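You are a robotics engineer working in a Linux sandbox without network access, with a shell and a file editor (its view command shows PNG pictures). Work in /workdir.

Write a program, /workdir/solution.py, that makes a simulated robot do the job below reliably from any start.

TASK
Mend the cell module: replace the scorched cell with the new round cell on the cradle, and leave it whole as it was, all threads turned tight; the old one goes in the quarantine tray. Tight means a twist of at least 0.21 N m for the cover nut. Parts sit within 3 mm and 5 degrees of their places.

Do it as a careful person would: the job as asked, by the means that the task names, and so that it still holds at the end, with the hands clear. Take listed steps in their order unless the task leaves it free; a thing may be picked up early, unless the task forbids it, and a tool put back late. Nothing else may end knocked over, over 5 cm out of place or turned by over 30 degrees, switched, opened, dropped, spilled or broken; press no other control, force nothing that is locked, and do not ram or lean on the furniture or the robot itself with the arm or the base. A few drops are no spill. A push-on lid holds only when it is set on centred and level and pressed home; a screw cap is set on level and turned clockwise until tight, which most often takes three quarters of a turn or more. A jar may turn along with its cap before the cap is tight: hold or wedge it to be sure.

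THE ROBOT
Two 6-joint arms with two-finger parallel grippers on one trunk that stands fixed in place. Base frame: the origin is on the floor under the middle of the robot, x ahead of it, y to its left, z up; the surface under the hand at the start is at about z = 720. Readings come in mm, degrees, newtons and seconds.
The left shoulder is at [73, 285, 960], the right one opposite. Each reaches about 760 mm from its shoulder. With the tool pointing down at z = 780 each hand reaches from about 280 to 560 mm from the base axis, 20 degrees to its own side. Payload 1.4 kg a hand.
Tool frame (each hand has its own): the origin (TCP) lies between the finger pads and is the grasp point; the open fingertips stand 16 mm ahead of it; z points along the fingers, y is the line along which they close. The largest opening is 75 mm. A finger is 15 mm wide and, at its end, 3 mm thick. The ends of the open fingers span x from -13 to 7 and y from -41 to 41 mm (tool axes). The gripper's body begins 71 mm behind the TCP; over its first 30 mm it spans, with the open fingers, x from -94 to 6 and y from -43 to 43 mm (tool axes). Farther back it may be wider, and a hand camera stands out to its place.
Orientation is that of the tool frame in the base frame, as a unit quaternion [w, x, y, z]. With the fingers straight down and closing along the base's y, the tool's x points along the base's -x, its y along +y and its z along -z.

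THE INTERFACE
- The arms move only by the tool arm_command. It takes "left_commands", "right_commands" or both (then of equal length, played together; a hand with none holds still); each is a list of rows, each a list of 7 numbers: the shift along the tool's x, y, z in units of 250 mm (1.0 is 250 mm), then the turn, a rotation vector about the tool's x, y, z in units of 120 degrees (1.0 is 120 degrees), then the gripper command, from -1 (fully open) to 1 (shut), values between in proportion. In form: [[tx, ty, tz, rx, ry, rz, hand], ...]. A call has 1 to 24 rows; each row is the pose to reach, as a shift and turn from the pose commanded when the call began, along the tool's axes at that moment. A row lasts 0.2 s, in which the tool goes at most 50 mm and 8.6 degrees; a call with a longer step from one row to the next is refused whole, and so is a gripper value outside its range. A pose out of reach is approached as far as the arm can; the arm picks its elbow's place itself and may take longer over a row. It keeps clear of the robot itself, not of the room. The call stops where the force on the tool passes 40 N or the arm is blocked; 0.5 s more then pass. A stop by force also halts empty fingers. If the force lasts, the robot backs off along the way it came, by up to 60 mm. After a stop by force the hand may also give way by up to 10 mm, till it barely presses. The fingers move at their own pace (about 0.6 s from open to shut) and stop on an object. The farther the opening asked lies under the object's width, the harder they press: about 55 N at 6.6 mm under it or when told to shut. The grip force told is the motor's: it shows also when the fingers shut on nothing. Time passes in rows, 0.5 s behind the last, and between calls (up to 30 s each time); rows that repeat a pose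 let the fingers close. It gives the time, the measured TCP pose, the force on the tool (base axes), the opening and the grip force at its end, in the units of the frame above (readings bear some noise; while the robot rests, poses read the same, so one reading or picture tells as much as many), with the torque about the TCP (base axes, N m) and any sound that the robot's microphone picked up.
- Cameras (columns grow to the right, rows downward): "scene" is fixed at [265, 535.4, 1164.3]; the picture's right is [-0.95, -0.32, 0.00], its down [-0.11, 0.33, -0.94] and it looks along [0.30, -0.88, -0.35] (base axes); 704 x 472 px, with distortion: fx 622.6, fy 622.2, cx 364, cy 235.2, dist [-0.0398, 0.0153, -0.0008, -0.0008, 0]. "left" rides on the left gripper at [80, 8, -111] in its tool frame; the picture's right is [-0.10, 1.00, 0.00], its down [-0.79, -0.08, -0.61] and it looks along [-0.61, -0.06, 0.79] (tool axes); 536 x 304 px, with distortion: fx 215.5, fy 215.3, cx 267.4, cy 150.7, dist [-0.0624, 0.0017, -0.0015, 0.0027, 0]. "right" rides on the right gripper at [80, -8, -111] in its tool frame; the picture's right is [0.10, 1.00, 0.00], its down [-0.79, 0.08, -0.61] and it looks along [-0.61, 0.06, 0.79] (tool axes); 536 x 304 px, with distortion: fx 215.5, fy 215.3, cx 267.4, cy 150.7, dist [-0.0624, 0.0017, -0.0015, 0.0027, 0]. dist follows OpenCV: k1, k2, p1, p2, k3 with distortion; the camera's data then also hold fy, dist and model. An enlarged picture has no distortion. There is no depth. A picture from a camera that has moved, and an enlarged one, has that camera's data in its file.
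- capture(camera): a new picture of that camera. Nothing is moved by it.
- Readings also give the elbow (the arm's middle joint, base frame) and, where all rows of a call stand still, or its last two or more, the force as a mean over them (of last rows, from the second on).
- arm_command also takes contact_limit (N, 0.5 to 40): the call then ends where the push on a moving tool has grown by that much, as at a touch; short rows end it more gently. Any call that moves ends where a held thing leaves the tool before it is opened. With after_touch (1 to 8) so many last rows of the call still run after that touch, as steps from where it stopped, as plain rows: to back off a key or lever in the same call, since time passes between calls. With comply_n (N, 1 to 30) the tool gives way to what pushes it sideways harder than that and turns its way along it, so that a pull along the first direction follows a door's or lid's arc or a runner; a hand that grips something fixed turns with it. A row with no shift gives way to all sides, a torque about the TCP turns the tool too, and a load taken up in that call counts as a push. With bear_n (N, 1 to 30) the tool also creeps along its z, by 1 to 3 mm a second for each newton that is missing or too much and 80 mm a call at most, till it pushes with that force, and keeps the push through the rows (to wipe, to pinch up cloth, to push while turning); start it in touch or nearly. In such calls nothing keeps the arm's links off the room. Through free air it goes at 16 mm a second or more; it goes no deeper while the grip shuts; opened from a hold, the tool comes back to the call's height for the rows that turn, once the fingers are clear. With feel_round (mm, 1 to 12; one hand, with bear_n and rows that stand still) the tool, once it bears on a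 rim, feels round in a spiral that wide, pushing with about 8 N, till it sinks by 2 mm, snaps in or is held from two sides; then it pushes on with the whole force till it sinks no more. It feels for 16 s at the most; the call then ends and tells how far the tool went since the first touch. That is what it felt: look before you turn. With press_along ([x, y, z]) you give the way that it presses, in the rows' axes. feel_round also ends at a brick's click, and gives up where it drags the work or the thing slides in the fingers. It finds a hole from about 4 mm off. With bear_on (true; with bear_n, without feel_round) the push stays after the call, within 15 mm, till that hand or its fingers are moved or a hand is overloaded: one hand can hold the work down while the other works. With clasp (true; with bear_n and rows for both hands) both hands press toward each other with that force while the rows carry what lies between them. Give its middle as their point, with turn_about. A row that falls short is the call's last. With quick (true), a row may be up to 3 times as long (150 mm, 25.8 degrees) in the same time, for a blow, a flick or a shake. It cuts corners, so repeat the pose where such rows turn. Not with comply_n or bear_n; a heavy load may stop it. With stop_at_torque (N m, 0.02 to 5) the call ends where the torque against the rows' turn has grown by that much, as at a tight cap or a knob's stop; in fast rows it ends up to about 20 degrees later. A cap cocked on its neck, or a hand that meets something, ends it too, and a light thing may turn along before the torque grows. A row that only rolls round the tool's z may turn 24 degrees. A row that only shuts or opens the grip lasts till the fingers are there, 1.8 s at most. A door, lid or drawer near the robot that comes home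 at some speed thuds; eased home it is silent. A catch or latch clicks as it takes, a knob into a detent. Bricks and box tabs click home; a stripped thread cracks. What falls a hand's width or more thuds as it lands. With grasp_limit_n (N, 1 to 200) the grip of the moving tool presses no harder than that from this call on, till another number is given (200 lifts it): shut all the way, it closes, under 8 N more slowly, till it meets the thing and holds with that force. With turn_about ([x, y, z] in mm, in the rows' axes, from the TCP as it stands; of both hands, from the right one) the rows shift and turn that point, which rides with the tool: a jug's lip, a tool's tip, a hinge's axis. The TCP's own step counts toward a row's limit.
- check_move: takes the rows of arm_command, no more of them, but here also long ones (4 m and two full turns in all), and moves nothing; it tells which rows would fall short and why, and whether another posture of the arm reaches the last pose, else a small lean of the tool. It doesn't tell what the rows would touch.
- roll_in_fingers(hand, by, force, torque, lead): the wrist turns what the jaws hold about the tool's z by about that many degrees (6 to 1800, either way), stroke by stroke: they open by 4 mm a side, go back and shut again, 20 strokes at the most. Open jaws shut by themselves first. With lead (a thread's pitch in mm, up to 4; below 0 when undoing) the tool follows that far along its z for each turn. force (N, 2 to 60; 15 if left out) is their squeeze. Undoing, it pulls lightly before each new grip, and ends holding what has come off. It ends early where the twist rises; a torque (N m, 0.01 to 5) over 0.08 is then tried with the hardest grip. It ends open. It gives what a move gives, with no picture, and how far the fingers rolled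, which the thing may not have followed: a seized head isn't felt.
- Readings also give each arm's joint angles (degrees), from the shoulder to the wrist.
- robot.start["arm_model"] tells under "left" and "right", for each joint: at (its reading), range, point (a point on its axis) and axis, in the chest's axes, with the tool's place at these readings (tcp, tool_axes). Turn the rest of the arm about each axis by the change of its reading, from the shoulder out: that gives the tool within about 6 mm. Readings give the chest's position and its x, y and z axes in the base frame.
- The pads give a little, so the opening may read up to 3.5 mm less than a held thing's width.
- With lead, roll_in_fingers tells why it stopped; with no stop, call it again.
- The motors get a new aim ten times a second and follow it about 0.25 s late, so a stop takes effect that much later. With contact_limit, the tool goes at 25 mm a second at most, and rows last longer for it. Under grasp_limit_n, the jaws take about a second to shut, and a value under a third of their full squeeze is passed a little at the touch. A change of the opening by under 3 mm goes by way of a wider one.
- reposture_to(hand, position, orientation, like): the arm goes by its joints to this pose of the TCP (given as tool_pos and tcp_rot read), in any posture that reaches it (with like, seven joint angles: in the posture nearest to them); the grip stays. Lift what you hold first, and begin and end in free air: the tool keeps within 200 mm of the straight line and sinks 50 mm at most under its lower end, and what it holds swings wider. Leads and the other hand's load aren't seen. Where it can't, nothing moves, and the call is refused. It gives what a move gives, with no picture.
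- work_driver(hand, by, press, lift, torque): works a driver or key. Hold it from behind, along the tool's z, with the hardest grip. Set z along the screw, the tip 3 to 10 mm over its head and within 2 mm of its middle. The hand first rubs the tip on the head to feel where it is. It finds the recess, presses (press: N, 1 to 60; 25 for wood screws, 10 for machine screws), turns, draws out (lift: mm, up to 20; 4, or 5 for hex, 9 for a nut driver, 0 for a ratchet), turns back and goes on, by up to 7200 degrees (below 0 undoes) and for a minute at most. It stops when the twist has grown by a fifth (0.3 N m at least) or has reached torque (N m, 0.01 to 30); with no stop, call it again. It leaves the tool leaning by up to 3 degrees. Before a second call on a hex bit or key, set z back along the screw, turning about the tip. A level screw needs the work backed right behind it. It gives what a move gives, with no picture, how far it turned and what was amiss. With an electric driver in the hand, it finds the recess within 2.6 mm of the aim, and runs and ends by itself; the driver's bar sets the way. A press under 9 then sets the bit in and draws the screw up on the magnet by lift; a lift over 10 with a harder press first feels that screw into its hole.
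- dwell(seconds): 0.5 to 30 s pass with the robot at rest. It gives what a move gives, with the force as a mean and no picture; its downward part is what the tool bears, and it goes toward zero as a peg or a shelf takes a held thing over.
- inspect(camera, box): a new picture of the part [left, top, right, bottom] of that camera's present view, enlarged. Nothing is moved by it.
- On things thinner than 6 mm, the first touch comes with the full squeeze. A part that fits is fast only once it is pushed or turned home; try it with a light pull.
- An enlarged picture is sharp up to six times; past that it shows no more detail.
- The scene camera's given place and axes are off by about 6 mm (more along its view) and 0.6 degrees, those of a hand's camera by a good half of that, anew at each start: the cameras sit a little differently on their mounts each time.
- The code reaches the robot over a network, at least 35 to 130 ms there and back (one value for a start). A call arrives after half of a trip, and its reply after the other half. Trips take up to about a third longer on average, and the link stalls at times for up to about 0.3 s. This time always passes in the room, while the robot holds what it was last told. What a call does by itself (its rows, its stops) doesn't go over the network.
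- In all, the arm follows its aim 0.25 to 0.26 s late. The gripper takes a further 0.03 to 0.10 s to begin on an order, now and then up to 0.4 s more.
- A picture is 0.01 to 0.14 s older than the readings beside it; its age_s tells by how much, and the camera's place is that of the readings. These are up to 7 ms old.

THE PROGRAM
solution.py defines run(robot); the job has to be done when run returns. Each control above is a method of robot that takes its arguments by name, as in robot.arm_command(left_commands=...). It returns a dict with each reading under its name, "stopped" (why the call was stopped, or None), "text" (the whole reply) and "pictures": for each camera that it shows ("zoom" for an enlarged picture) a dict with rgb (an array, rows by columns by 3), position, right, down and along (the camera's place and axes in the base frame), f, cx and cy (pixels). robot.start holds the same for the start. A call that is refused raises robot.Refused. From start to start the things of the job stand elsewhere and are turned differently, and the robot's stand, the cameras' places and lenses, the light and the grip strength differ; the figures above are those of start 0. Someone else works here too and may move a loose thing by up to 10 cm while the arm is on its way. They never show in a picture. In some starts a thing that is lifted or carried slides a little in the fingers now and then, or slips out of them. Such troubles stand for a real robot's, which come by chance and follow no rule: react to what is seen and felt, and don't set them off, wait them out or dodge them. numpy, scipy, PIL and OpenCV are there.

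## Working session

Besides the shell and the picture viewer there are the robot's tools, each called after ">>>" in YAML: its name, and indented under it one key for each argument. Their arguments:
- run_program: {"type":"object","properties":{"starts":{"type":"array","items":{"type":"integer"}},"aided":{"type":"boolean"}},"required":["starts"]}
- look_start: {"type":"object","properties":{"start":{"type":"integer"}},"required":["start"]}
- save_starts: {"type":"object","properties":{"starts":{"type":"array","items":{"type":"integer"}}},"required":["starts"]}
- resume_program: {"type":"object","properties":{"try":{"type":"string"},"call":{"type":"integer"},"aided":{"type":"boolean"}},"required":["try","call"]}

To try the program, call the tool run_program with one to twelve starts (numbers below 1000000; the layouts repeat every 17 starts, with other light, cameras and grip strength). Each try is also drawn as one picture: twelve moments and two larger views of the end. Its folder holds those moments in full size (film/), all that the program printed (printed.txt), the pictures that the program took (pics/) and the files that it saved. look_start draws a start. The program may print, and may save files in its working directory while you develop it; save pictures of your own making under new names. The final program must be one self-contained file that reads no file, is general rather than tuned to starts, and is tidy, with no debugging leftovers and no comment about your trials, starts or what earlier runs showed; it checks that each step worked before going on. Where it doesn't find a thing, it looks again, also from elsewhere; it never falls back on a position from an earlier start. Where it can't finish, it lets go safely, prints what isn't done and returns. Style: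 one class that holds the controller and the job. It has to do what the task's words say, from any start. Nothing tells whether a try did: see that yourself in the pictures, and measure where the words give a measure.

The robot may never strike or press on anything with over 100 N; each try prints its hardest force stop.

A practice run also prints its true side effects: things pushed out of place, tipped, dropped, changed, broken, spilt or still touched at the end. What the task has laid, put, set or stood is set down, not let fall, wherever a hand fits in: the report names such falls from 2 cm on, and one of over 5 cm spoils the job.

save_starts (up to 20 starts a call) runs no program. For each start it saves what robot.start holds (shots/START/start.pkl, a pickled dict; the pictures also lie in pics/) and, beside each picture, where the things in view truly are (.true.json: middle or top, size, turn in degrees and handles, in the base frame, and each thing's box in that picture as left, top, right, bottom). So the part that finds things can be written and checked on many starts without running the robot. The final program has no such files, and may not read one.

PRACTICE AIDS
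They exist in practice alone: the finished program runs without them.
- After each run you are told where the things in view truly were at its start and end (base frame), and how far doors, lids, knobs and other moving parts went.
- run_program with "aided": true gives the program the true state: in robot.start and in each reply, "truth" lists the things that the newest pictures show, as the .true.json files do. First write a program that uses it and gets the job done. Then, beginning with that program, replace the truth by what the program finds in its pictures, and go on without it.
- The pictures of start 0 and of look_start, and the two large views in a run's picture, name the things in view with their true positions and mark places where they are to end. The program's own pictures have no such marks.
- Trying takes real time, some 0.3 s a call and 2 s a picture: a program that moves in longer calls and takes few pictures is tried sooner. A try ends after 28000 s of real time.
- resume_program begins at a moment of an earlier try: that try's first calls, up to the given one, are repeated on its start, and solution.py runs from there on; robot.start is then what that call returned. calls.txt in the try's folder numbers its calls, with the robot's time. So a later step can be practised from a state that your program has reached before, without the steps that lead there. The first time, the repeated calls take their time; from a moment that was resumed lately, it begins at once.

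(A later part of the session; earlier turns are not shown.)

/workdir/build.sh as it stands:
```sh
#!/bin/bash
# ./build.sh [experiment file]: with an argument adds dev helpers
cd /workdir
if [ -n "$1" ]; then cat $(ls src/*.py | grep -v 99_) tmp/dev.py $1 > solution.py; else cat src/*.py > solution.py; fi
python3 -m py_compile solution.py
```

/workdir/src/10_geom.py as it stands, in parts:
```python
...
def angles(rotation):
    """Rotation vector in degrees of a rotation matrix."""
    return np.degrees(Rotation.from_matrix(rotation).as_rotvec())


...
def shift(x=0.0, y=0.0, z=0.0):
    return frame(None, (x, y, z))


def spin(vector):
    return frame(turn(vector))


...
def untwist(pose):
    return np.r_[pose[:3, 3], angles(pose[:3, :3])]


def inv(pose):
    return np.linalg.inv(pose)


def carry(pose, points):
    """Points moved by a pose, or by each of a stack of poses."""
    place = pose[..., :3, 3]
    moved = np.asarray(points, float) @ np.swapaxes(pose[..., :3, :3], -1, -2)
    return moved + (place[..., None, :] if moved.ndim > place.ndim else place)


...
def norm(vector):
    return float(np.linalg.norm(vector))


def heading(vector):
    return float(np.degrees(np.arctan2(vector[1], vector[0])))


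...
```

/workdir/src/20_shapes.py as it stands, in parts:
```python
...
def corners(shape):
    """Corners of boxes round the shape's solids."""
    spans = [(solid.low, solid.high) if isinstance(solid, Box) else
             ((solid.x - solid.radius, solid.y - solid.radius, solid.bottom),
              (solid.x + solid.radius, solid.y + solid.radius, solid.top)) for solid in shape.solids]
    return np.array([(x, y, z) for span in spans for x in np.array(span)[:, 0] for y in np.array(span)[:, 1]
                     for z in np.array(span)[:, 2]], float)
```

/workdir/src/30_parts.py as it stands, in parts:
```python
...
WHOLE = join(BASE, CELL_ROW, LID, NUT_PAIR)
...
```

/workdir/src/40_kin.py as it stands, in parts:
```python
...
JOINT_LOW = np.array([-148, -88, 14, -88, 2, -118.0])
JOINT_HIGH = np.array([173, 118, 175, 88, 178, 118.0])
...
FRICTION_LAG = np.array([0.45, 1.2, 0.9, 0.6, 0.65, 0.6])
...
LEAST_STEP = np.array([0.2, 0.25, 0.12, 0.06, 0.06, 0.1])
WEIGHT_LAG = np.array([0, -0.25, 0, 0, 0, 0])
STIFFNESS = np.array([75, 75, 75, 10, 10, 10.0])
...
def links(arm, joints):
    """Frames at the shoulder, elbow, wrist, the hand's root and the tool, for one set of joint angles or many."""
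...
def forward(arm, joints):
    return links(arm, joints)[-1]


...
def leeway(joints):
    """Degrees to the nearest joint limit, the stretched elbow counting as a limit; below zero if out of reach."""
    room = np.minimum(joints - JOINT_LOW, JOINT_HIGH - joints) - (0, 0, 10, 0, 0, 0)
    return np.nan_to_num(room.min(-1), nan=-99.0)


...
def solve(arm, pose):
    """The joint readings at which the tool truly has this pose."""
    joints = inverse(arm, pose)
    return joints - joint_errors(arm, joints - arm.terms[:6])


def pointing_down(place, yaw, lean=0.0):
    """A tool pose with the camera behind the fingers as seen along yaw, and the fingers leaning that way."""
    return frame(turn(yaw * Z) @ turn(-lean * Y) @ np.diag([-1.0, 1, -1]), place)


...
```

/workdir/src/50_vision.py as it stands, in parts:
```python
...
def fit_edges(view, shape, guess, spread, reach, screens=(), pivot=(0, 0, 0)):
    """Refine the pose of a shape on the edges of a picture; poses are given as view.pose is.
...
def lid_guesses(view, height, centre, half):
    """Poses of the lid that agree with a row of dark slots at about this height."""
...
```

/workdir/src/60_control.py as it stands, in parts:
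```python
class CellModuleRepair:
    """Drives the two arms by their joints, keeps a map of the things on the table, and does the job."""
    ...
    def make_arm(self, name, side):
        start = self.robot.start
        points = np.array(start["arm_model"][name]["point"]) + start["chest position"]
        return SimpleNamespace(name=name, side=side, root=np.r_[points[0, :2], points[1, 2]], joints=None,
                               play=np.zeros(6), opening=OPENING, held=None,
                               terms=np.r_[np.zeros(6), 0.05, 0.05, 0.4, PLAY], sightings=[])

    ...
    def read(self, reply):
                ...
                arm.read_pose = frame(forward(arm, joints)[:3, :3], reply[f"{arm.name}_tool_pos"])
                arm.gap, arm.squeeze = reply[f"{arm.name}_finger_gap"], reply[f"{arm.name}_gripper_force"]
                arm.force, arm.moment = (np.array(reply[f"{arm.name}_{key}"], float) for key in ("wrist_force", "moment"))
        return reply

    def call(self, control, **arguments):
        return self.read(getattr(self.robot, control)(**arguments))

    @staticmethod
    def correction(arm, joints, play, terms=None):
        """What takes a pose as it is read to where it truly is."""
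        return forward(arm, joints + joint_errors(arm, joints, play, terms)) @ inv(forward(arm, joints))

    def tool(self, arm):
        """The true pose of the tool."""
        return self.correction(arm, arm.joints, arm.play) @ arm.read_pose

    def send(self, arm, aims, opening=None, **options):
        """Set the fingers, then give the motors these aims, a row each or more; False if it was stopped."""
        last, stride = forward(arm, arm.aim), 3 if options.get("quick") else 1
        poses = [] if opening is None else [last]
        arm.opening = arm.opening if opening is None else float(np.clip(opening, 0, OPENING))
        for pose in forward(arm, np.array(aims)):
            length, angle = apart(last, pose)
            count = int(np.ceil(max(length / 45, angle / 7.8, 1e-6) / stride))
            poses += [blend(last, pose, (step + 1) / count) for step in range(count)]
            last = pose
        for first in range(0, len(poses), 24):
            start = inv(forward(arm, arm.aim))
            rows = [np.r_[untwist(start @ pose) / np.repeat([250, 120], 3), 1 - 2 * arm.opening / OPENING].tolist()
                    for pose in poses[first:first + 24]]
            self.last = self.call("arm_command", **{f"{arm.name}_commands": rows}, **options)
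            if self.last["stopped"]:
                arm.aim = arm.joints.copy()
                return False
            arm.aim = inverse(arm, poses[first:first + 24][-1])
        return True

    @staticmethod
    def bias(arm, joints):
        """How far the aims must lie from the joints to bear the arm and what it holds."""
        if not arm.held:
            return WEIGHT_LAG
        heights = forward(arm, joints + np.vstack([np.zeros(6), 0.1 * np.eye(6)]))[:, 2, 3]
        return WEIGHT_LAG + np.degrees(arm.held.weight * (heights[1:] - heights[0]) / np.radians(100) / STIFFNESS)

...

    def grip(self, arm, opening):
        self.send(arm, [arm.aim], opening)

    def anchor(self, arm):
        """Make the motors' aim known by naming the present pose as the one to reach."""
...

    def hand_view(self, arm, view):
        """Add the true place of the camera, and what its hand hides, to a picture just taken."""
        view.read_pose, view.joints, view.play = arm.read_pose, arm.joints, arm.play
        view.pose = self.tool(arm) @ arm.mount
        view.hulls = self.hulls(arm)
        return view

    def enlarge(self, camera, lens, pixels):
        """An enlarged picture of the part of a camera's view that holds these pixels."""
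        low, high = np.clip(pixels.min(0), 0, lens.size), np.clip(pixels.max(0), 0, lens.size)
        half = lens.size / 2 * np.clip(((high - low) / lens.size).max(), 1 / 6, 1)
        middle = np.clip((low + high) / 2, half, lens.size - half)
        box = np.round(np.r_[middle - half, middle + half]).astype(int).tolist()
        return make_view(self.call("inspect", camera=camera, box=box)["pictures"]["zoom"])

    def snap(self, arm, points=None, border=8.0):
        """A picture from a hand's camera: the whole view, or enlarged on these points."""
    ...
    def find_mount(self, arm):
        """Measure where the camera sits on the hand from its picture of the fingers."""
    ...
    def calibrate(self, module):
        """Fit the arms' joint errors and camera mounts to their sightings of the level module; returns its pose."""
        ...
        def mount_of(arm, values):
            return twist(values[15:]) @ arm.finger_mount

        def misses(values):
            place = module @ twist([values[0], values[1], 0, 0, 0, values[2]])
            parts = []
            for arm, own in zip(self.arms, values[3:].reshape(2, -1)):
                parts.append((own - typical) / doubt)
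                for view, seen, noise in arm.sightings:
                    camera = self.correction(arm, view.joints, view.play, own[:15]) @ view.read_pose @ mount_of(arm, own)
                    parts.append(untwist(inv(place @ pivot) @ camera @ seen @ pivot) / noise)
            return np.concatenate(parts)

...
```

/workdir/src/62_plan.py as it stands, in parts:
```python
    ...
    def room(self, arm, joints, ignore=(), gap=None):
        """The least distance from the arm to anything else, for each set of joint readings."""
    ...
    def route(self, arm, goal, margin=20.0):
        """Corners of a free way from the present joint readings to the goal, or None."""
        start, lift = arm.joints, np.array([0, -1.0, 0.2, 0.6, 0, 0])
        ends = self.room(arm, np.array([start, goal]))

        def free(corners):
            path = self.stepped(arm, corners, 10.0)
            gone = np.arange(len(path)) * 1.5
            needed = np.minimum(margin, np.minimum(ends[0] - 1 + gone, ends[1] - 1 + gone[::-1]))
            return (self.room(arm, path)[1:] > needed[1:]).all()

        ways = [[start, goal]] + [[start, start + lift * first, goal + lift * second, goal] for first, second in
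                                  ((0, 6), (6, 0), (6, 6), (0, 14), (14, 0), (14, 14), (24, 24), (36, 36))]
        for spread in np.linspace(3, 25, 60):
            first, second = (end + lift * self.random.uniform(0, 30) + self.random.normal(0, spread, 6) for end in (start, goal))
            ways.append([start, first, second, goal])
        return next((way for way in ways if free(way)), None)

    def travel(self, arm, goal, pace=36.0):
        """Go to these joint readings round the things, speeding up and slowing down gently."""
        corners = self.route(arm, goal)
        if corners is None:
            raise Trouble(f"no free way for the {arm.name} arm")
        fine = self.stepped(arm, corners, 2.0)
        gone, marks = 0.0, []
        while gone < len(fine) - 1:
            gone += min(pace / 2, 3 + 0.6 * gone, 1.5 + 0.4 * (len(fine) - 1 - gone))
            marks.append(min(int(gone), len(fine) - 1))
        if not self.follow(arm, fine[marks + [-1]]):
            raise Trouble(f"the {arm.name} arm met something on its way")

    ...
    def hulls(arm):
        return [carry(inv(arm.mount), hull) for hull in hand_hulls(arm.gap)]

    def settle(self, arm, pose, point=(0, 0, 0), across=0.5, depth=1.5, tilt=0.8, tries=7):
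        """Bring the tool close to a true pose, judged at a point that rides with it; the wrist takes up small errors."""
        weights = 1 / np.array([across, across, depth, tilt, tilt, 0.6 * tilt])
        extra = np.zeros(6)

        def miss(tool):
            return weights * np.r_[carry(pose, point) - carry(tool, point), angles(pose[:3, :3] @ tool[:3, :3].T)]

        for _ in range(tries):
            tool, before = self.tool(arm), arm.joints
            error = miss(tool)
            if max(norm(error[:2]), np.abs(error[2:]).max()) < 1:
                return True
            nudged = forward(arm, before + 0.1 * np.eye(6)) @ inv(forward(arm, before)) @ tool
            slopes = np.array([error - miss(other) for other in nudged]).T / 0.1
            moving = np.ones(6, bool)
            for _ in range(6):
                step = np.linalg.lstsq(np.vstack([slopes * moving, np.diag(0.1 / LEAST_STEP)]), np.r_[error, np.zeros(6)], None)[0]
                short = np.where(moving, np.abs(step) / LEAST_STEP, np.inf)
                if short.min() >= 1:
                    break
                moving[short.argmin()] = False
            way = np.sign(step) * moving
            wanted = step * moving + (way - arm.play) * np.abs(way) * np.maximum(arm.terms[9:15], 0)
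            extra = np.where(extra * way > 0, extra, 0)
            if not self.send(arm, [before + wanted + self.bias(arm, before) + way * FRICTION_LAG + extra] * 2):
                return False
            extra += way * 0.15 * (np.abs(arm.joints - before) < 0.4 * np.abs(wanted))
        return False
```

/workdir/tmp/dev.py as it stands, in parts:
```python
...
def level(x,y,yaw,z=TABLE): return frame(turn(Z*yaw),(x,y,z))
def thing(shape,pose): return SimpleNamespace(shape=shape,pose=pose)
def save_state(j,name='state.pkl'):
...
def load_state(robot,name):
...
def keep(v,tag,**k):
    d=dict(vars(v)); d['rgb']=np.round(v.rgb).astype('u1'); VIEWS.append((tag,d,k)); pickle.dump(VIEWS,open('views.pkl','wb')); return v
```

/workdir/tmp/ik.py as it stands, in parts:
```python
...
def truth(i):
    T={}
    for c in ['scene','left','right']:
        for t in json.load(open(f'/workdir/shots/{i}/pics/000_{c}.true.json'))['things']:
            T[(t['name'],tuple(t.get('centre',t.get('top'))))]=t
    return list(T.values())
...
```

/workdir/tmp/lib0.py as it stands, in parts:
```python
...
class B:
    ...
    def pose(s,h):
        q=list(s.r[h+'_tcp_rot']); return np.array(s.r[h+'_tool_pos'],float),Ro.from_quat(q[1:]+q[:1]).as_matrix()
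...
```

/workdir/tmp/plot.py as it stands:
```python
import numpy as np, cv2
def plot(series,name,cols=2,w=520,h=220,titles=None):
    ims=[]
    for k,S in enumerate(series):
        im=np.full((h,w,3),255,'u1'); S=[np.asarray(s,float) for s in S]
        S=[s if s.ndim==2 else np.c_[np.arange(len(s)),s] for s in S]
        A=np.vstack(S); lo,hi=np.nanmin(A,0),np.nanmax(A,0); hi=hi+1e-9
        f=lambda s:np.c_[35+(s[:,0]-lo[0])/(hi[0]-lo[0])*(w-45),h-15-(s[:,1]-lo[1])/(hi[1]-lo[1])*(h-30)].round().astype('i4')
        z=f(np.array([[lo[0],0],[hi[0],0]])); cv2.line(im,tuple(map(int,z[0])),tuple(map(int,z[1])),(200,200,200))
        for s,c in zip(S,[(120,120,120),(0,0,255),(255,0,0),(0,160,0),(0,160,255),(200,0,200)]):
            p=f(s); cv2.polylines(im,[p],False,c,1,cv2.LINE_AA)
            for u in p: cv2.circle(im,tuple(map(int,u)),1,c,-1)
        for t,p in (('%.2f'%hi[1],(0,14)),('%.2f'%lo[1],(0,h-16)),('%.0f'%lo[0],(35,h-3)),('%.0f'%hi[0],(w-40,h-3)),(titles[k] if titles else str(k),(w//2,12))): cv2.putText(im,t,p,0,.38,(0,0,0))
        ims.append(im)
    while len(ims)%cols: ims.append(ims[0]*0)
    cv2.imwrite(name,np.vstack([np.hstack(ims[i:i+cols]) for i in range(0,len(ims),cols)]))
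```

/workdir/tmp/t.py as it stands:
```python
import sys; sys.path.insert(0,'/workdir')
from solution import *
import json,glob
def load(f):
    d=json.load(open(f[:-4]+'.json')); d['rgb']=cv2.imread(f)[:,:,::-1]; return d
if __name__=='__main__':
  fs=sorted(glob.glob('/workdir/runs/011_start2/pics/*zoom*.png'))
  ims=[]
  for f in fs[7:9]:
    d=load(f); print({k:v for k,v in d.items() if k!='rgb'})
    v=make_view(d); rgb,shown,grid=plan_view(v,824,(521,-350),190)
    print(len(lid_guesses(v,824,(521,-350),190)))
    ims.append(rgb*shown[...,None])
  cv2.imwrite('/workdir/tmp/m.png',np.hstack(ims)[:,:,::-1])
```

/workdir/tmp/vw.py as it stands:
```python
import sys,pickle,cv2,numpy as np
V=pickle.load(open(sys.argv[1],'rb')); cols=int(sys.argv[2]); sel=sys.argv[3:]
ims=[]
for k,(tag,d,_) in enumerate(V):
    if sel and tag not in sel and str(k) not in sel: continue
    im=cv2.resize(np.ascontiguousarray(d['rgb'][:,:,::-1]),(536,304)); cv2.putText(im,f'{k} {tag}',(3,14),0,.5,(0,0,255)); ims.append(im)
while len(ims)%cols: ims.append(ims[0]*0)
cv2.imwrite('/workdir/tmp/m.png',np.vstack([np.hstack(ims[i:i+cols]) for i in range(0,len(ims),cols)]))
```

View /workdir/tmp/m.png

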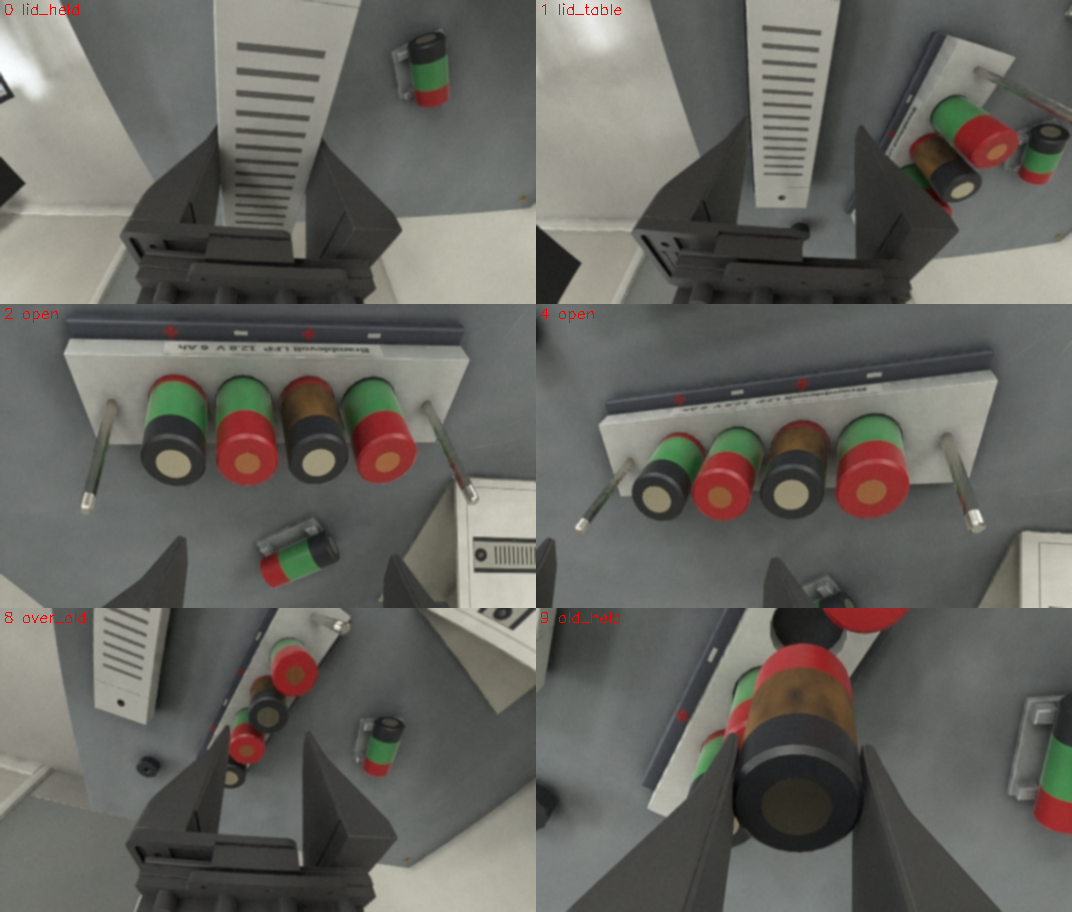

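```bash
cd /workdir && cp runs/020_start2/s6.pkl tmp/; cat > tmp/t4.py <<'E'
from t import *
from plot import plot
j=load_state(None,'/workdir/tmp/s0.pkl'); arm=j.arms[1]; M=j.things['module'].pose
q0=solve(arm,pointing_down(carry(M,(10,-30,230)),-10,8)); print(q0)
def jac(arm,q):
    T=forward(arm,q); Ts=forward(arm,q+.01*np.eye(6))
    return np.array([np.r_[(t[:3,3]-T[:3,3])/1000,np.radians(angles(t[:3,:3]@T[:3,:3].T))] for t in Ts]).T/np.radians(.01)
L=pickle.load(open('/workdir/runs/013_start2/log.pkl','rb'))
E=np.array([l[0]-l[1] for l in L]); tau=np.array([-jac(arm,q0+l[1]).T@np.r_[l[4],l[5]] for l in L])
for k in range(6):
    c=np.polyfit(E[:,k],tau[:,k],1); print(k+1,'kp',np.degrees(c[0]).round(1),'off',c[1].round(2),'res',np.std(tau[:,k]-np.polyval(c,E[:,k])).round(3))
plot([[E[:,k]*np.polyfit(E[:,k],tau[:,k],1)[0],tau[:,k]] for k in range(6)],'m.png',h=170)
E
cd tmp; python3 t4.py
```

```text
[-7.32 40.99 54.87 76.42 89.73  4.77]
1 kp 45.5 off -0.04 res 0.217
2 kp 33.2 off 0.16 res 0.678
3 kp 57.3 off -0.04 res 0.814
4 kp -24.4 off 0.08 res 0.683
5 kp -6.8 off 0.01 res 0.097
6 kp 9.2 off -0.0 res 0.041
```

View /workdir/tmp/m.png

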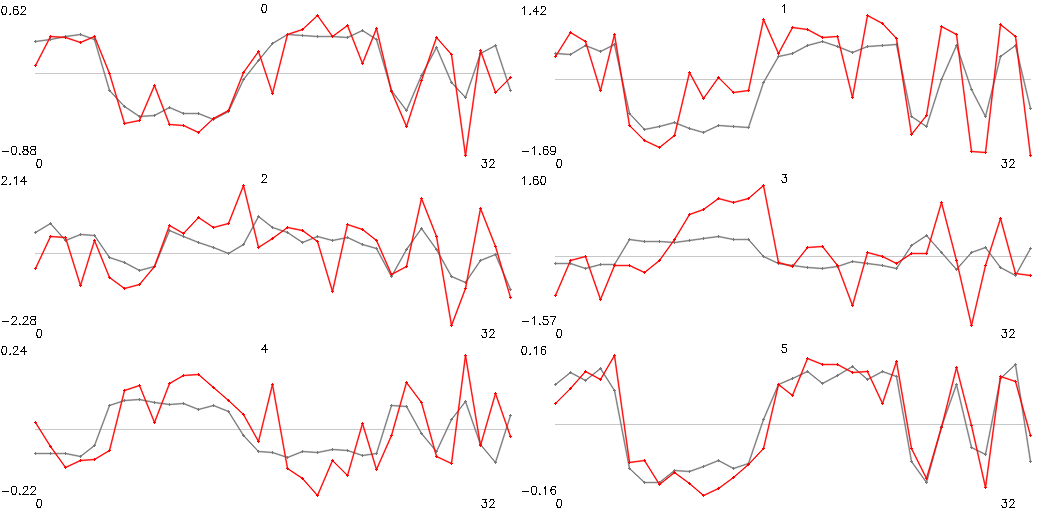

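```bash
cd /workdir && cat >> tmp/t4.py <<'E'
for idx in (2,3):
  def jw(q): return ((links(arm,q+.01*np.eye(6))[idx][:3,:3,3]-links(arm,q)[idx][:3,3]).T/1000/np.radians(.01))
  tau=np.array([-jw(q0+l[1]).T@l[4] for l in L])
  for k in range(3):
    c=np.polyfit(E[:,k],tau[:,k],1); print(idx,k+1,'kp',np.degrees(c[0]).round(1),'off',c[1].round(2),'res',np.std(tau[:,k]-np.polyval(c,E[:,k])).round(3))
  if idx==2: plot([[E[:,k]*np.radians(75),tau[:,k]] for k in range(3)],'m.png',h=170,cols=3,w=380)
E
cd tmp; python3 t4.py | tail -6
```

```text
2 1 kp 56.6 off -0.04 res 0.222
2 2 kp 45.0 off 0.08 res 0.303
2 3 kp 44.4 off -0.09 res 0.416
3 1 kp 57.9 off -0.04 res 0.227
3 2 kp 41.9 off 0.11 res 0.34
3 3 kp 49.9 off -0.07 res 0.477
```

View /workdir/tmp/m.png

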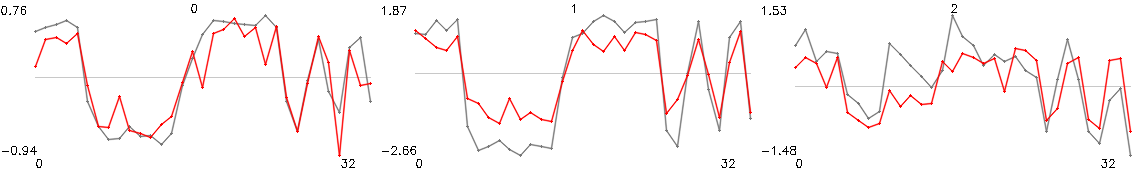

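```bash
cd /workdir
cat > tmp/lay.py <<'E'
from ik import truth
import numpy as np, cv2
ims=[]
for i in range(17):
    im=np.full((215,350,3),255,'u1'); f=lambda p:(int(175-p[1]*.27),int(240-p[0]*.27))
    for s in (300,-300):
        cv2.circle(im,f((60,s)),int(525*.27),(220,220,220)); 
    cv2.line(im,f((165,400)),f((165,-400)),(0,0,0))
    for t in truth(i):
        c={'module cover':(0,0,0),'quarantine tray':(0,170,220),'cradle':(0,160,0),'leaflet':(255,0,0)}.get(t['name'])
        if t['name']=='round cell' and t['tilt']==90:
            a=np.radians(t['yaw']-90); p=np.array(t['centre'][:2]); d=np.array([np.cos(a),np.sin(a)])*35; cv2.line(im,f(p-d),f(p+d),(0,160,0),6); cv2.circle(im,f(p+d),4,(0,0,255),-1)
        if c is None: continue
        a=np.radians(t['yaw']); R=np.array([[np.cos(a),-np.sin(a)],[np.sin(a),np.cos(a)]])
        P=[np.array(t['centre'][:2])+R@(np.array(t['size'][:2])*s/2) for s in ((1,1),(1,-1),(-1,-1),(-1,1))]
        cv2.polylines(im,[np.array([f(p) for p in P])],True,c)
    cv2.putText(im,str(i),(3,14),0,.5,(0,0,255)); im[:,-1]=0; im[-1]=0; ims.append(im)
ims+=[ims[0]*0]*3
cv2.imwrite('m.png',np.vstack([np.hstack(ims[i:i+4]) for i in range(0,20,4)]))
E
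cd tmp; python3 lay.py
```

```text
(no output)
```

View /workdir/tmp/m.png

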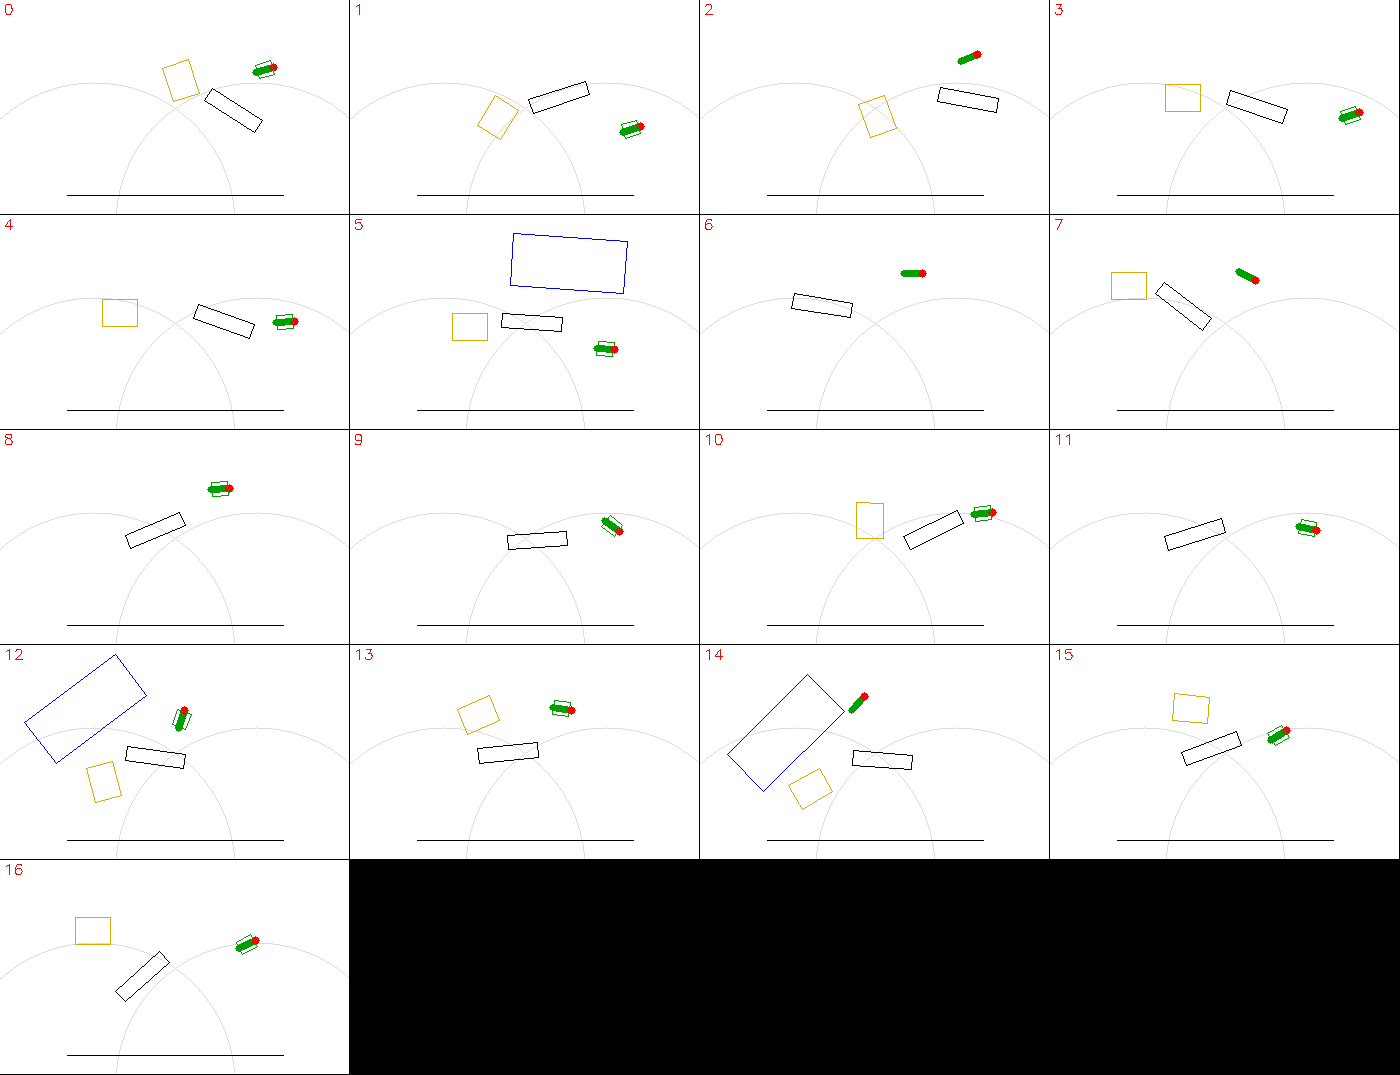

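```bash
cd /workdir && python3 - <<'E'
s=open('src/60_control.py').read()
# adaptive friction lag
s=s.replace("play=np.zeros(6),","play=np.zeros(6), lag=np.array([FRICTION_LAG, FRICTION_LAG + LIFTING_LAG]),")
old=s[s.index("    @staticmethod\n    def bias"):s.index("    def grip(self")]
new='''    @staticmethod
    def lead(arm, joints, way):
        """How far the aims must lie from the joints to bear what is held and to move each joint its way."""
        lead = way * np.where(way > 0, arm.lag[0], arm.lag[1])
        if arm.held:
            heights = forward(arm, joints + np.vstack([np.zeros(6), 0.1 * np.eye(6)]))[:, 2, 3]
            lead += np.degrees(arm.held.weight * (heights[1:] - heights[0]) / np.radians(100) / STIFFNESS)
        return lead

    def follow(self, arm, path, opening=None, free=False, **options):
        """Follow a path of joint readings; if it runs through free air, learn the joints' friction from how it ends."""
        aims, trail = [], arm.joints.copy()
        for joints in path:
            trail = np.clip(trail, joints - 0.15, joints + 0.15)
            aims.append(joints + self.lead(arm, joints, (joints - trail) / 0.15))
        recent = path[-1] - (path[-4] if len(path) > 3 else arm.joints)
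        if not self.send(arm, np.clip(aims, JOINT_LOW + (0, 0, 3, 0, 0, 0), JOINT_HIGH), opening, **options):
            return False
        if free:
            short = np.clip(path[-1] - arm.joints, -0.5, 0.5)
            arm.lag += 0.25 * np.array([short * (recent > 0.4), -short * (recent < -0.4)])
            arm.lag = np.clip(arm.lag, 0.3 * FRICTION_LAG, 2 * FRICTION_LAG)
        return True

'''
s=s.replace(old,new)
old=s[s.index("    def hand_view("):s.index("    def enlarge(")]
new='''    def hand_view(self, arm, view):
        """Add the true place of the camera, and what its hand hides, to a picture just taken."""
        view.hand, view.read_pose, view.joints, view.play = arm.name, arm.read_pose, arm.joints, arm.play
        view.pose, view.hulls = self.camera(arm, view), self.hulls(arm)
        return view

    def camera(self, arm, view, values=None):
        """The true pose of a hand's camera when it took a picture."""
        terms, mount = (arm.terms, arm.mount) if values is None else values
        return self.correction(arm, view.joints, view.play, terms) @ view.read_pose @ mount

'''
s=s.replace(old,new)
s=s.replace("camera = self.correction(arm, view.joints, view.play, own[:15]) @ view.read_pose @ mount_of(arm, own)","camera = self.camera(arm, view, (own[:15], mount_of(arm, own)))")
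open('src/60_control.py','w').write(s)
s=open('src/62_plan.py').read()
s=s.replace("before + wanted + self.bias(arm, before) + way * FRICTION_LAG + extra","before + wanted + self.lead(arm, before, way) + extra")
s=s.replace("fine[marks + [-1]]):","fine[marks + [-1]], free=True):")
s=s.replace('''        ends = self.room(arm, np.array([start, goal]))
''','''        ends = self.room(arm, np.array([start, goal]))
        if ends[1] < -20:
            return None
''')
open('src/62_plan.py','w').write(s)
s=open('src/40_kin.py').read()
s=s.replace("WEIGHT_LAG = np.array([0, -0.25, 0, 0, 0, 0])","LIFTING_LAG = np.array([0, 0.4, 0.1, 0, 0, 0])")
open('src/40_kin.py','w').write(s)
E
cat > tmp/e.py <<'E'
def lookouts(arm):
    return [solve(arm,pointing_down((x,y*arm.side,z),yaw*arm.side,lean)) for x,y,z,yaw,lean in
        ((380,110,1020,0,24),(290,190,1020,-15,-6),(330,420,1020,12,0),(310,380,1020,-12,24))]
def sight(j,arm,M,border):
    v=j.snap(arm,carry(M,corners(WHOLE)),border)
    G=[g if g[:3,0]@M[:3,0]>0 else g@spin(Z*180) for g in lid_guesses(v,824,M[:2,3],190)]
    f=max([fit_edges(v,WHOLE,g,(5,5,8,4,4,3),4,pivot=(0,0,104)) for g in G+[M]],key=lambda f:f.count)
    keep(v,'sight'); print(arm.name[0],len(G),'%.2f'%f.support,f.count,untwist(inv(M@shift(z=104))@f.pose@shift(z=104)).round(1),file=LOG)
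    if f.support>.7 and f.count>100:
        arm.sightings.append((v,inv(v.pose)@f.pose,np.array([.4,.4,.4,.12,.1,.1])*max(1,norm(v.pose[:3,3]-M[:3,3])/350)**2)); return f.pose
def flat(P): return level(*carry(P,(0,0,104))[:2],heading(P[:3,0]))
def run(robot):
    global LOG; LOG=open('log.txt','w')
    t0=time.time(); j=CellModuleRepair(robot)
    for arm in j.arms: j.anchor(arm); print(j.find_mount(arm),arm.read_pose[:3,3],file=LOG)
    for arm in sorted(j.arms,key=lambda a:-abs(a.read_pose[1,3])): j.travel(arm,lookouts(arm)[-1])
    M=None
    for arm in j.arms:
        for y in (0,200,-200,400,-400):
            if M is not None or y*arm.side<0: continue
            v=keep(j.snap(arm,np.array([(510+a,y+b,824) for a in(-100,100) for b in (-130,130)])),'tile')
            G=lid_guesses(v,824,(510,y),260)
            if G:
                g=G[len(G)//2]; g=g if g[1,0]<0 else g@spin(Z*180); P=sight(j,arm,flat(g),50)
                if P is not None: M=flat(P)
    M=j.calibrate(M); j.things['module']=thing(WHOLE,M); wide=[]
    for arm in j.arms:
        for q in lookouts(arm):
            j.travel(arm,q); wide.append((arm,j.snap(arm)))
            if sight(j,arm,M,30 if len(arm.sightings)<2 else 10) is not None: M=j.things['module'].pose=j.calibrate(M)
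    for arm,v in wide: v.pose=j.camera(arm,v); keep(v,'wide',M=M)
    save_state(j)
    print(M[:2,3],[len(a.sightings) for a in j.arms],time.strftime('%M:%S',time.gmtime(t0)),round(time.time()-t0))
    for a in j.arms: print(a.terms,a.lag,file=LOG)
    LOG.close()
E
./build.sh tmp/e.py
```

```text
(no output)
```

>>> run_program:
  starts: [14,12,8,6]

```text
start 14: the program crashed; ended at 14 s after 11 calls; force stops 0; side effects: none; picture: runs/021_start14/film.png
truly, at the start (base frame, mm): module base middle [462.0, -28.0, 776.0], turned -94.0 degrees; round cell middle [466.0, 28.0, 765.0], turned -94.0 degrees; round cell middle [460.0, -46.0, 765.0], turned -94.0 degrees; round cell middle [457.0, -84.0, 765.0], turned -94.0 degrees; round cell middle [672.0, 64.0, 741.0], turned 48.0 degrees; cell comb middle [462.0, -28.0, 798.0], turned -94.0 degrees; module cover middle [462.0, -28.0, 814.0], turned -94.0 degrees; cover nut middle [469.0, 66.0, 833.0], turned -94.0 degrees; cover nut middle [455.0, -121.0, 833.0], turned -94.0 degrees; scorched cell middle [463.0, -9.0, 765.0], turned -94.0 degrees; bin top [356.0, 238.0, 724.0], turned -60.0 degrees; quarantine tray middle [356.0, 238.0, 737.0], turned -60.0 degrees; leaflet middle [564.0, 331.0, 853.0], turned -45.0 degrees
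truly, at the end (base frame, mm): module base middle [462.0, -28.0, 776.0], turned -94.0 degrees; round cell middle [466.0, 28.0, 765.0], turned -94.0 degrees; round cell middle [460.0, -46.0, 765.0], turned -94.0 degrees; round cell middle [457.0, -84.0, 765.0], turned -94.0 degrees; round cell middle [672.0, 64.0, 741.0], turned 48.0 degrees; cell comb middle [462.0, -28.0, 798.0], turned -94.0 degrees; module cover middle [462.0, -28.0, 814.0], turned -94.0 degrees; cover nut middle [469.0, 66.0, 833.0], turned -94.0 degrees; cover nut middle [455.0, -121.0, 833.0], turned -94.0 degrees; scorched cell middle [463.0, -9.0, 765.0], turned -94.0 degrees; bin top [356.0, 238.0, 724.0], turned -60.0 degrees; quarantine tray middle [356.0, 238.0, 737.0], turned -60.0 degrees; leaflet middle [564.0, 331.0, 853.0], turned -45.0 degrees; cradle middle [672.0, 64.0, 726.0], turned -42.0 degrees
Traceback (most recent call last):
  File "solution.py", line 954, in run
    j.travel(arm,q); wide.append((arm,j.snap(arm)))
    ~~~~~~~~^^^^^^^
  File "solution.py", line 792, in travel
    raise Trouble(f"no free way for the {arm.name} arm")
RuntimeError: no free way for the left arm

start 12: the program crashed; ended at 13 s after 11 calls; force stops 0; side effects: none; picture: runs/021_start12/film.png
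truly, at the start (base frame, mm): module base middle [472.0, 72.0, 776.0], turned -98.0 degrees; round cell middle [480.0, 128.0, 765.0], turned -98.0 degrees; round cell middle [470.0, 54.0, 765.0], turned -98.0 degrees; round cell middle [464.0, 17.0, 765.0], turned -98.0 degrees; round cell middle [614.0, -25.0, 741.0], turned 70.0 degrees; cell comb middle [472.0, 72.0, 798.0], turned -98.0 degrees; module cover middle [472.0, 72.0, 814.0], turned -98.0 degrees; cover nut middle [485.0, 165.0, 833.0], turned -98.0 degrees; cover nut middle [459.0, -21.0, 833.0], turned -98.0 degrees; scorched cell middle [475.0, 91.0, 765.0], turned -98.0 degrees; bin top [380.0, 264.0, 724.0], turned -165.0 degrees; quarantine tray middle [380.0, 264.0, 737.0], turned -165.0 degrees; leaflet middle [652.0, 331.0, 853.0], turned -53.0 degrees; cradle middle [614.0, -25.0, 726.0], turned -20.0 degrees
truly, at the end (base frame, mm): module base middle [472.0, 72.0, 776.0], turned -98.0 degrees; round cell middle [480.0, 128.0, 765.0], turned -98.0 degrees; round cell middle [470.0, 54.0, 765.0], turned -98.0 degrees; round cell middle [464.0, 17.0, 765.0], turned -98.0 degrees; round cell middle [614.0, -25.0, 741.0], turned 70.0 degrees; cell comb middle [472.0, 72.0, 798.0], turned -98.0 degrees; module cover middle [472.0, 72.0, 814.0], turned -98.0 degrees; cover nut middle [485.0, 165.0, 833.0], turned -98.0 degrees; cover nut middle [459.0, -21.0, 833.0], turned -98.0 degrees; scorched cell middle [475.0, 91.0, 765.0], turned -98.0 degrees; bin top [380.0, 264.0, 724.0], turned -165.0 degrees; quarantine tray middle [380.0, 264.0, 737.0], turned -165.0 degrees; cradle middle [614.0, -25.0, 726.0], turned -20.0 degrees; leaflet middle [652.0, 331.0, 853.0], turned -53.0 degrees
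Traceback (most recent call last):
  File "solution.py", line 954, in run
    j.travel(arm,q); wide.append((arm,j.snap(arm)))
    ~~~~~~~~^^^^^^^
  File "solution.py", line 792, in travel
    raise Trouble(f"no free way for the {arm.name} arm")
RuntimeError: no free way for the left arm

start 8: the program crashed; ended at 14 s after 11 calls; force stops 0; side effects: none; picture: runs/021_start8/film.png
truly, at the start (base frame, mm): module base middle [517.0, 73.0, 776.0], turned -67.0 degrees; round cell middle [495.0, 124.0, 765.0], turned -67.0 degrees; round cell middle [525.0, 55.0, 765.0], turned -67.0 degrees; round cell middle [539.0, 21.0, 765.0], turned -67.0 degrees; round cell middle [670.0, -166.0, 741.0], turned 3.0 degrees; cell comb middle [517.0, 73.0, 798.0], turned -67.0 degrees; module cover middle [517.0, 73.0, 814.0], turned -67.0 degrees; cover nut middle [481.0, 159.0, 833.0], turned -67.0 degrees; cover nut middle [554.0, -14.0, 833.0], turned -67.0 degrees; scorched cell middle [510.0, 90.0, 765.0], turned -67.0 degrees; bin top [671.0, 211.0, 724.0], turned 101.0 degrees; cradle middle [670.0, -166.0, 726.0], turned -87.0 degrees
truly, at the end (base frame, mm): module base middle [517.0, 73.0, 776.0], turned -67.0 degrees; round cell middle [495.0, 124.0, 765.0], turned -67.0 degrees; round cell middle [525.0, 55.0, 765.0], turned -67.0 degrees; round cell middle [539.0, 21.0, 765.0], turned -67.0 degrees; round cell middle [670.0, -166.0, 741.0], turned 3.0 degrees; cell comb middle [517.0, 73.0, 798.0], turned -67.0 degrees; module cover middle [517.0, 73.0, 814.0], turned -67.0 degrees; cover nut middle [481.0, 159.0, 833.0], turned -67.0 degrees; cover nut middle [554.0, -14.0, 833.0], turned -67.0 degrees; scorched cell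 middle [510.0, 90.0, 765.0], turned -67.0 degrees; bin top [671.0, 211.0, 724.0], turned 101.0 degrees; quarantine tray middle [671.0, 211.0, 737.0], turned 101.0 degrees
Traceback (most recent call last):
  File "solution.py", line 954, in run
    j.travel(arm,q); wide.append((arm,j.snap(arm)))
    ~~~~~~~~^^^^^^^
  File "solution.py", line 792, in travel
    raise Trouble(f"no free way for the {arm.name} arm")
RuntimeError: no free way for the left arm

start 6: the program crashed; ended at 13 s after 12 calls; force stops 0; side effects: none; picture: runs/021_start6/film.png
truly, at the start (base frame, mm): module base middle [553.0, 195.0, 776.0], turned -99.0 degrees; round cell middle [562.0, 250.0, 765.0], turned -99.0 degrees; round cell middle [551.0, 176.0, 765.0], turned -99.0 degrees; round cell middle [545.0, 139.0, 765.0], turned -99.0 degrees; round cell middle [674.0, -140.0, 741.0], turned 0.0 degrees; cell comb middle [553.0, 195.0, 798.0], turned -99.0 degrees; module cover middle [553.0, 195.0, 814.0], turned -99.0 degrees; cover nut middle [568.0, 287.0, 833.0], turned -99.0 degrees; cover nut middle [539.0, 102.0, 833.0], turned -99.0 degrees; scorched cell middle [556.0, 213.0, 765.0], turned -99.0 degrees; bin top [675.0, 355.0, 724.0], turned -90.0 degrees
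truly, at the end (base frame, mm): module base middle [553.0, 195.0, 776.0], turned -99.0 degrees; round cell middle [562.0, 250.0, 765.0], turned -99.0 degrees; round cell middle [551.0, 176.0, 765.0], turned -99.0 degrees; round cell middle [545.0, 139.0, 765.0], turned -99.0 degrees; round cell middle [674.0, -140.0, 741.0], turned 0.0 degrees; cell comb middle [553.0, 195.0, 798.0], turned -99.0 degrees; module cover middle [553.0, 195.0, 814.0], turned -99.0 degrees; cover nut middle [568.0, 287.0, 833.0], turned -99.0 degrees; cover nut middle [539.0, 102.0, 833.0], turned -99.0 degrees; scorched cell middle [556.0, 213.0, 765.0], turned -99.0 degrees
Traceback (most recent call last):
  File "solution.py", line 954, in run
    j.travel(arm,q); wide.append((arm,j.snap(arm)))
    ~~~~~~~~^^^^^^^
  File "solution.py", line 792, in travel
    raise Trouble(f"no free way for the {arm.name} arm")
RuntimeError: no free way for the left arm
```

```bash
cd /workdir; cat runs/021*/log.txt
```

```text
True [321.6 228.4 973.8]
True [269.1 -41.1 974.5]
l 1 0.97 411 [  5.3   5.  -21.7  -3.8   0.1  -1.1]
l 1 0.99 389 [-9.6  7.  -0.4 -1.  -0.4 -0.1]
True [297.4 152.1 974. ]
True [ 313.2 -111.5  975.1]
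l 2 0.97 416 [ -9.2   0.3 -24.3  -1.    3.    0. ]
l 1 0.97 409 [ 4.2  1.   1.3 -1.3 -1.7  0.1]
True [ 305.3  252.4 1025.4]
True [267.8 -52.6 974.1]
l 7 0.91 368 [ 29.5  -1.8 -16.   -0.8   3.9   0.4]
l 1 0.94 393 [-2.6  0.3 -3.7 -0.9 -0.5  0. ]
True [292.3 161.  973.1]
True [ 307.  -125.2  974.8]
l 9 0.98 424 [-19.7  -3.7 -18.2  -1.2   2.2   0.1]
l 1 0.98 413 [ 4.6 -4.9 -0.1 -0.4 -0.9  0.1]
```

```bash
cd /workdir && cat > tmp/t5.py <<'E'
from t import *
arm=SimpleNamespace(side=1,root=np.array([60,300,960.]),terms=np.zeros(15))
for p in ((380,110,1020,0,24),(290,190,1020,-15,-6),(330,420,1020,12,0),(310,380,1020,-12,24),(420,110,1020,0,28),(440,110,1030,-10,28),(360,190,1000,-15,0),(360,420,1000,12,5),(400,380,1030,-12,30),(330,200,990,-15,0)):
    q=solve(arm,pointing_down(p[:3],*p[3:])); print(p,q.round(),leeway(q).round())
E
cd tmp; python3 t5.py; cat ../runs/021*/log.txt | grep -c True; python3 - <<'E'
import pickle
for i in range(17):
    s=pickle.load(open(f'/workdir/shots/{i}/start.pkl','rb')); print(i,[round(a) for a in s['left_tool_pos']+s['right_tool_pos']],end=' ')
E
```

```text
(380, 110, 1020, 0, 24) [ 33.  12.  83.  65. 103.  31.] 23.0
(290, 190, 1020, -15, -6) [24. 12. 84. 90. 89.  8.] -2.0
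(330, 420, 1020, 12, 0) [-22.  16.  78.  87.  90. -10.] 1.0
(310, 380, 1020, -12, 24) [-21. -12. 107.  65.  77. -31.] 23.0
(420, 110, 1020, 0, 28) [ 31.  16.  78.  61. 104.  28.] 27.0
(440, 110, 1030, -10, 28) [28. 19. 72. 62. 98. 16.] 26.0
(360, 190, 1000, -15, 0) [20. 21. 75. 84. 90.  5.] 4.0
(360, 420, 1000, 12, 5) [-21.  17.  80.  78.  89.  -9.] 10.0
(400, 380, 1030, -12, 30) [-17.   1.  94.  58.  76. -25.] 30.0
(330, 200, 990, -15, 0) [20. 13. 88. 79. 90.  5.] 9.0
8
0 [273, 19, 975, 292, -334, 1000] 1 [268, 60, 975, 300, -257, 1032] 2 [269, -28, 977, 324, -400, 999] 3 [263, 64, 976, 285, -271, 973] 4 [269, 46, 975, 287, -269, 973] 5 [319, 99, 975, 331, -215, 974] 6 [305, 252, 1025, 268, -53, 974] 7 [315, 237, 997, 269, -46, 974] 8 [292, 161, 973, 307, -125, 975] 9 [267, 61, 1006, 298, -148, 974] 10 [272, 29, 976, 301, -255, 973] 11 [279, 184, 1006, 315, -112, 974] 12 [322, 228, 974, 269, -41, 974] 13 [307, 132, 995, 306, -131, 974] 14 [297, 152, 974, 313, -112, 975] 15 [303, 137, 974, 317, -102, 974] 16 [333, 217, 974, 317, -103, 975] 
```

```bash
cd /workdir && sed -i 's/(290,190,1020,-15,-6),(330,420,1020,12,0)/(330,200,990,-15,0),(340,420,1000,12,6)/' tmp/e.py && ./build.sh tmp/e.py
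```

```text
(no output)
```

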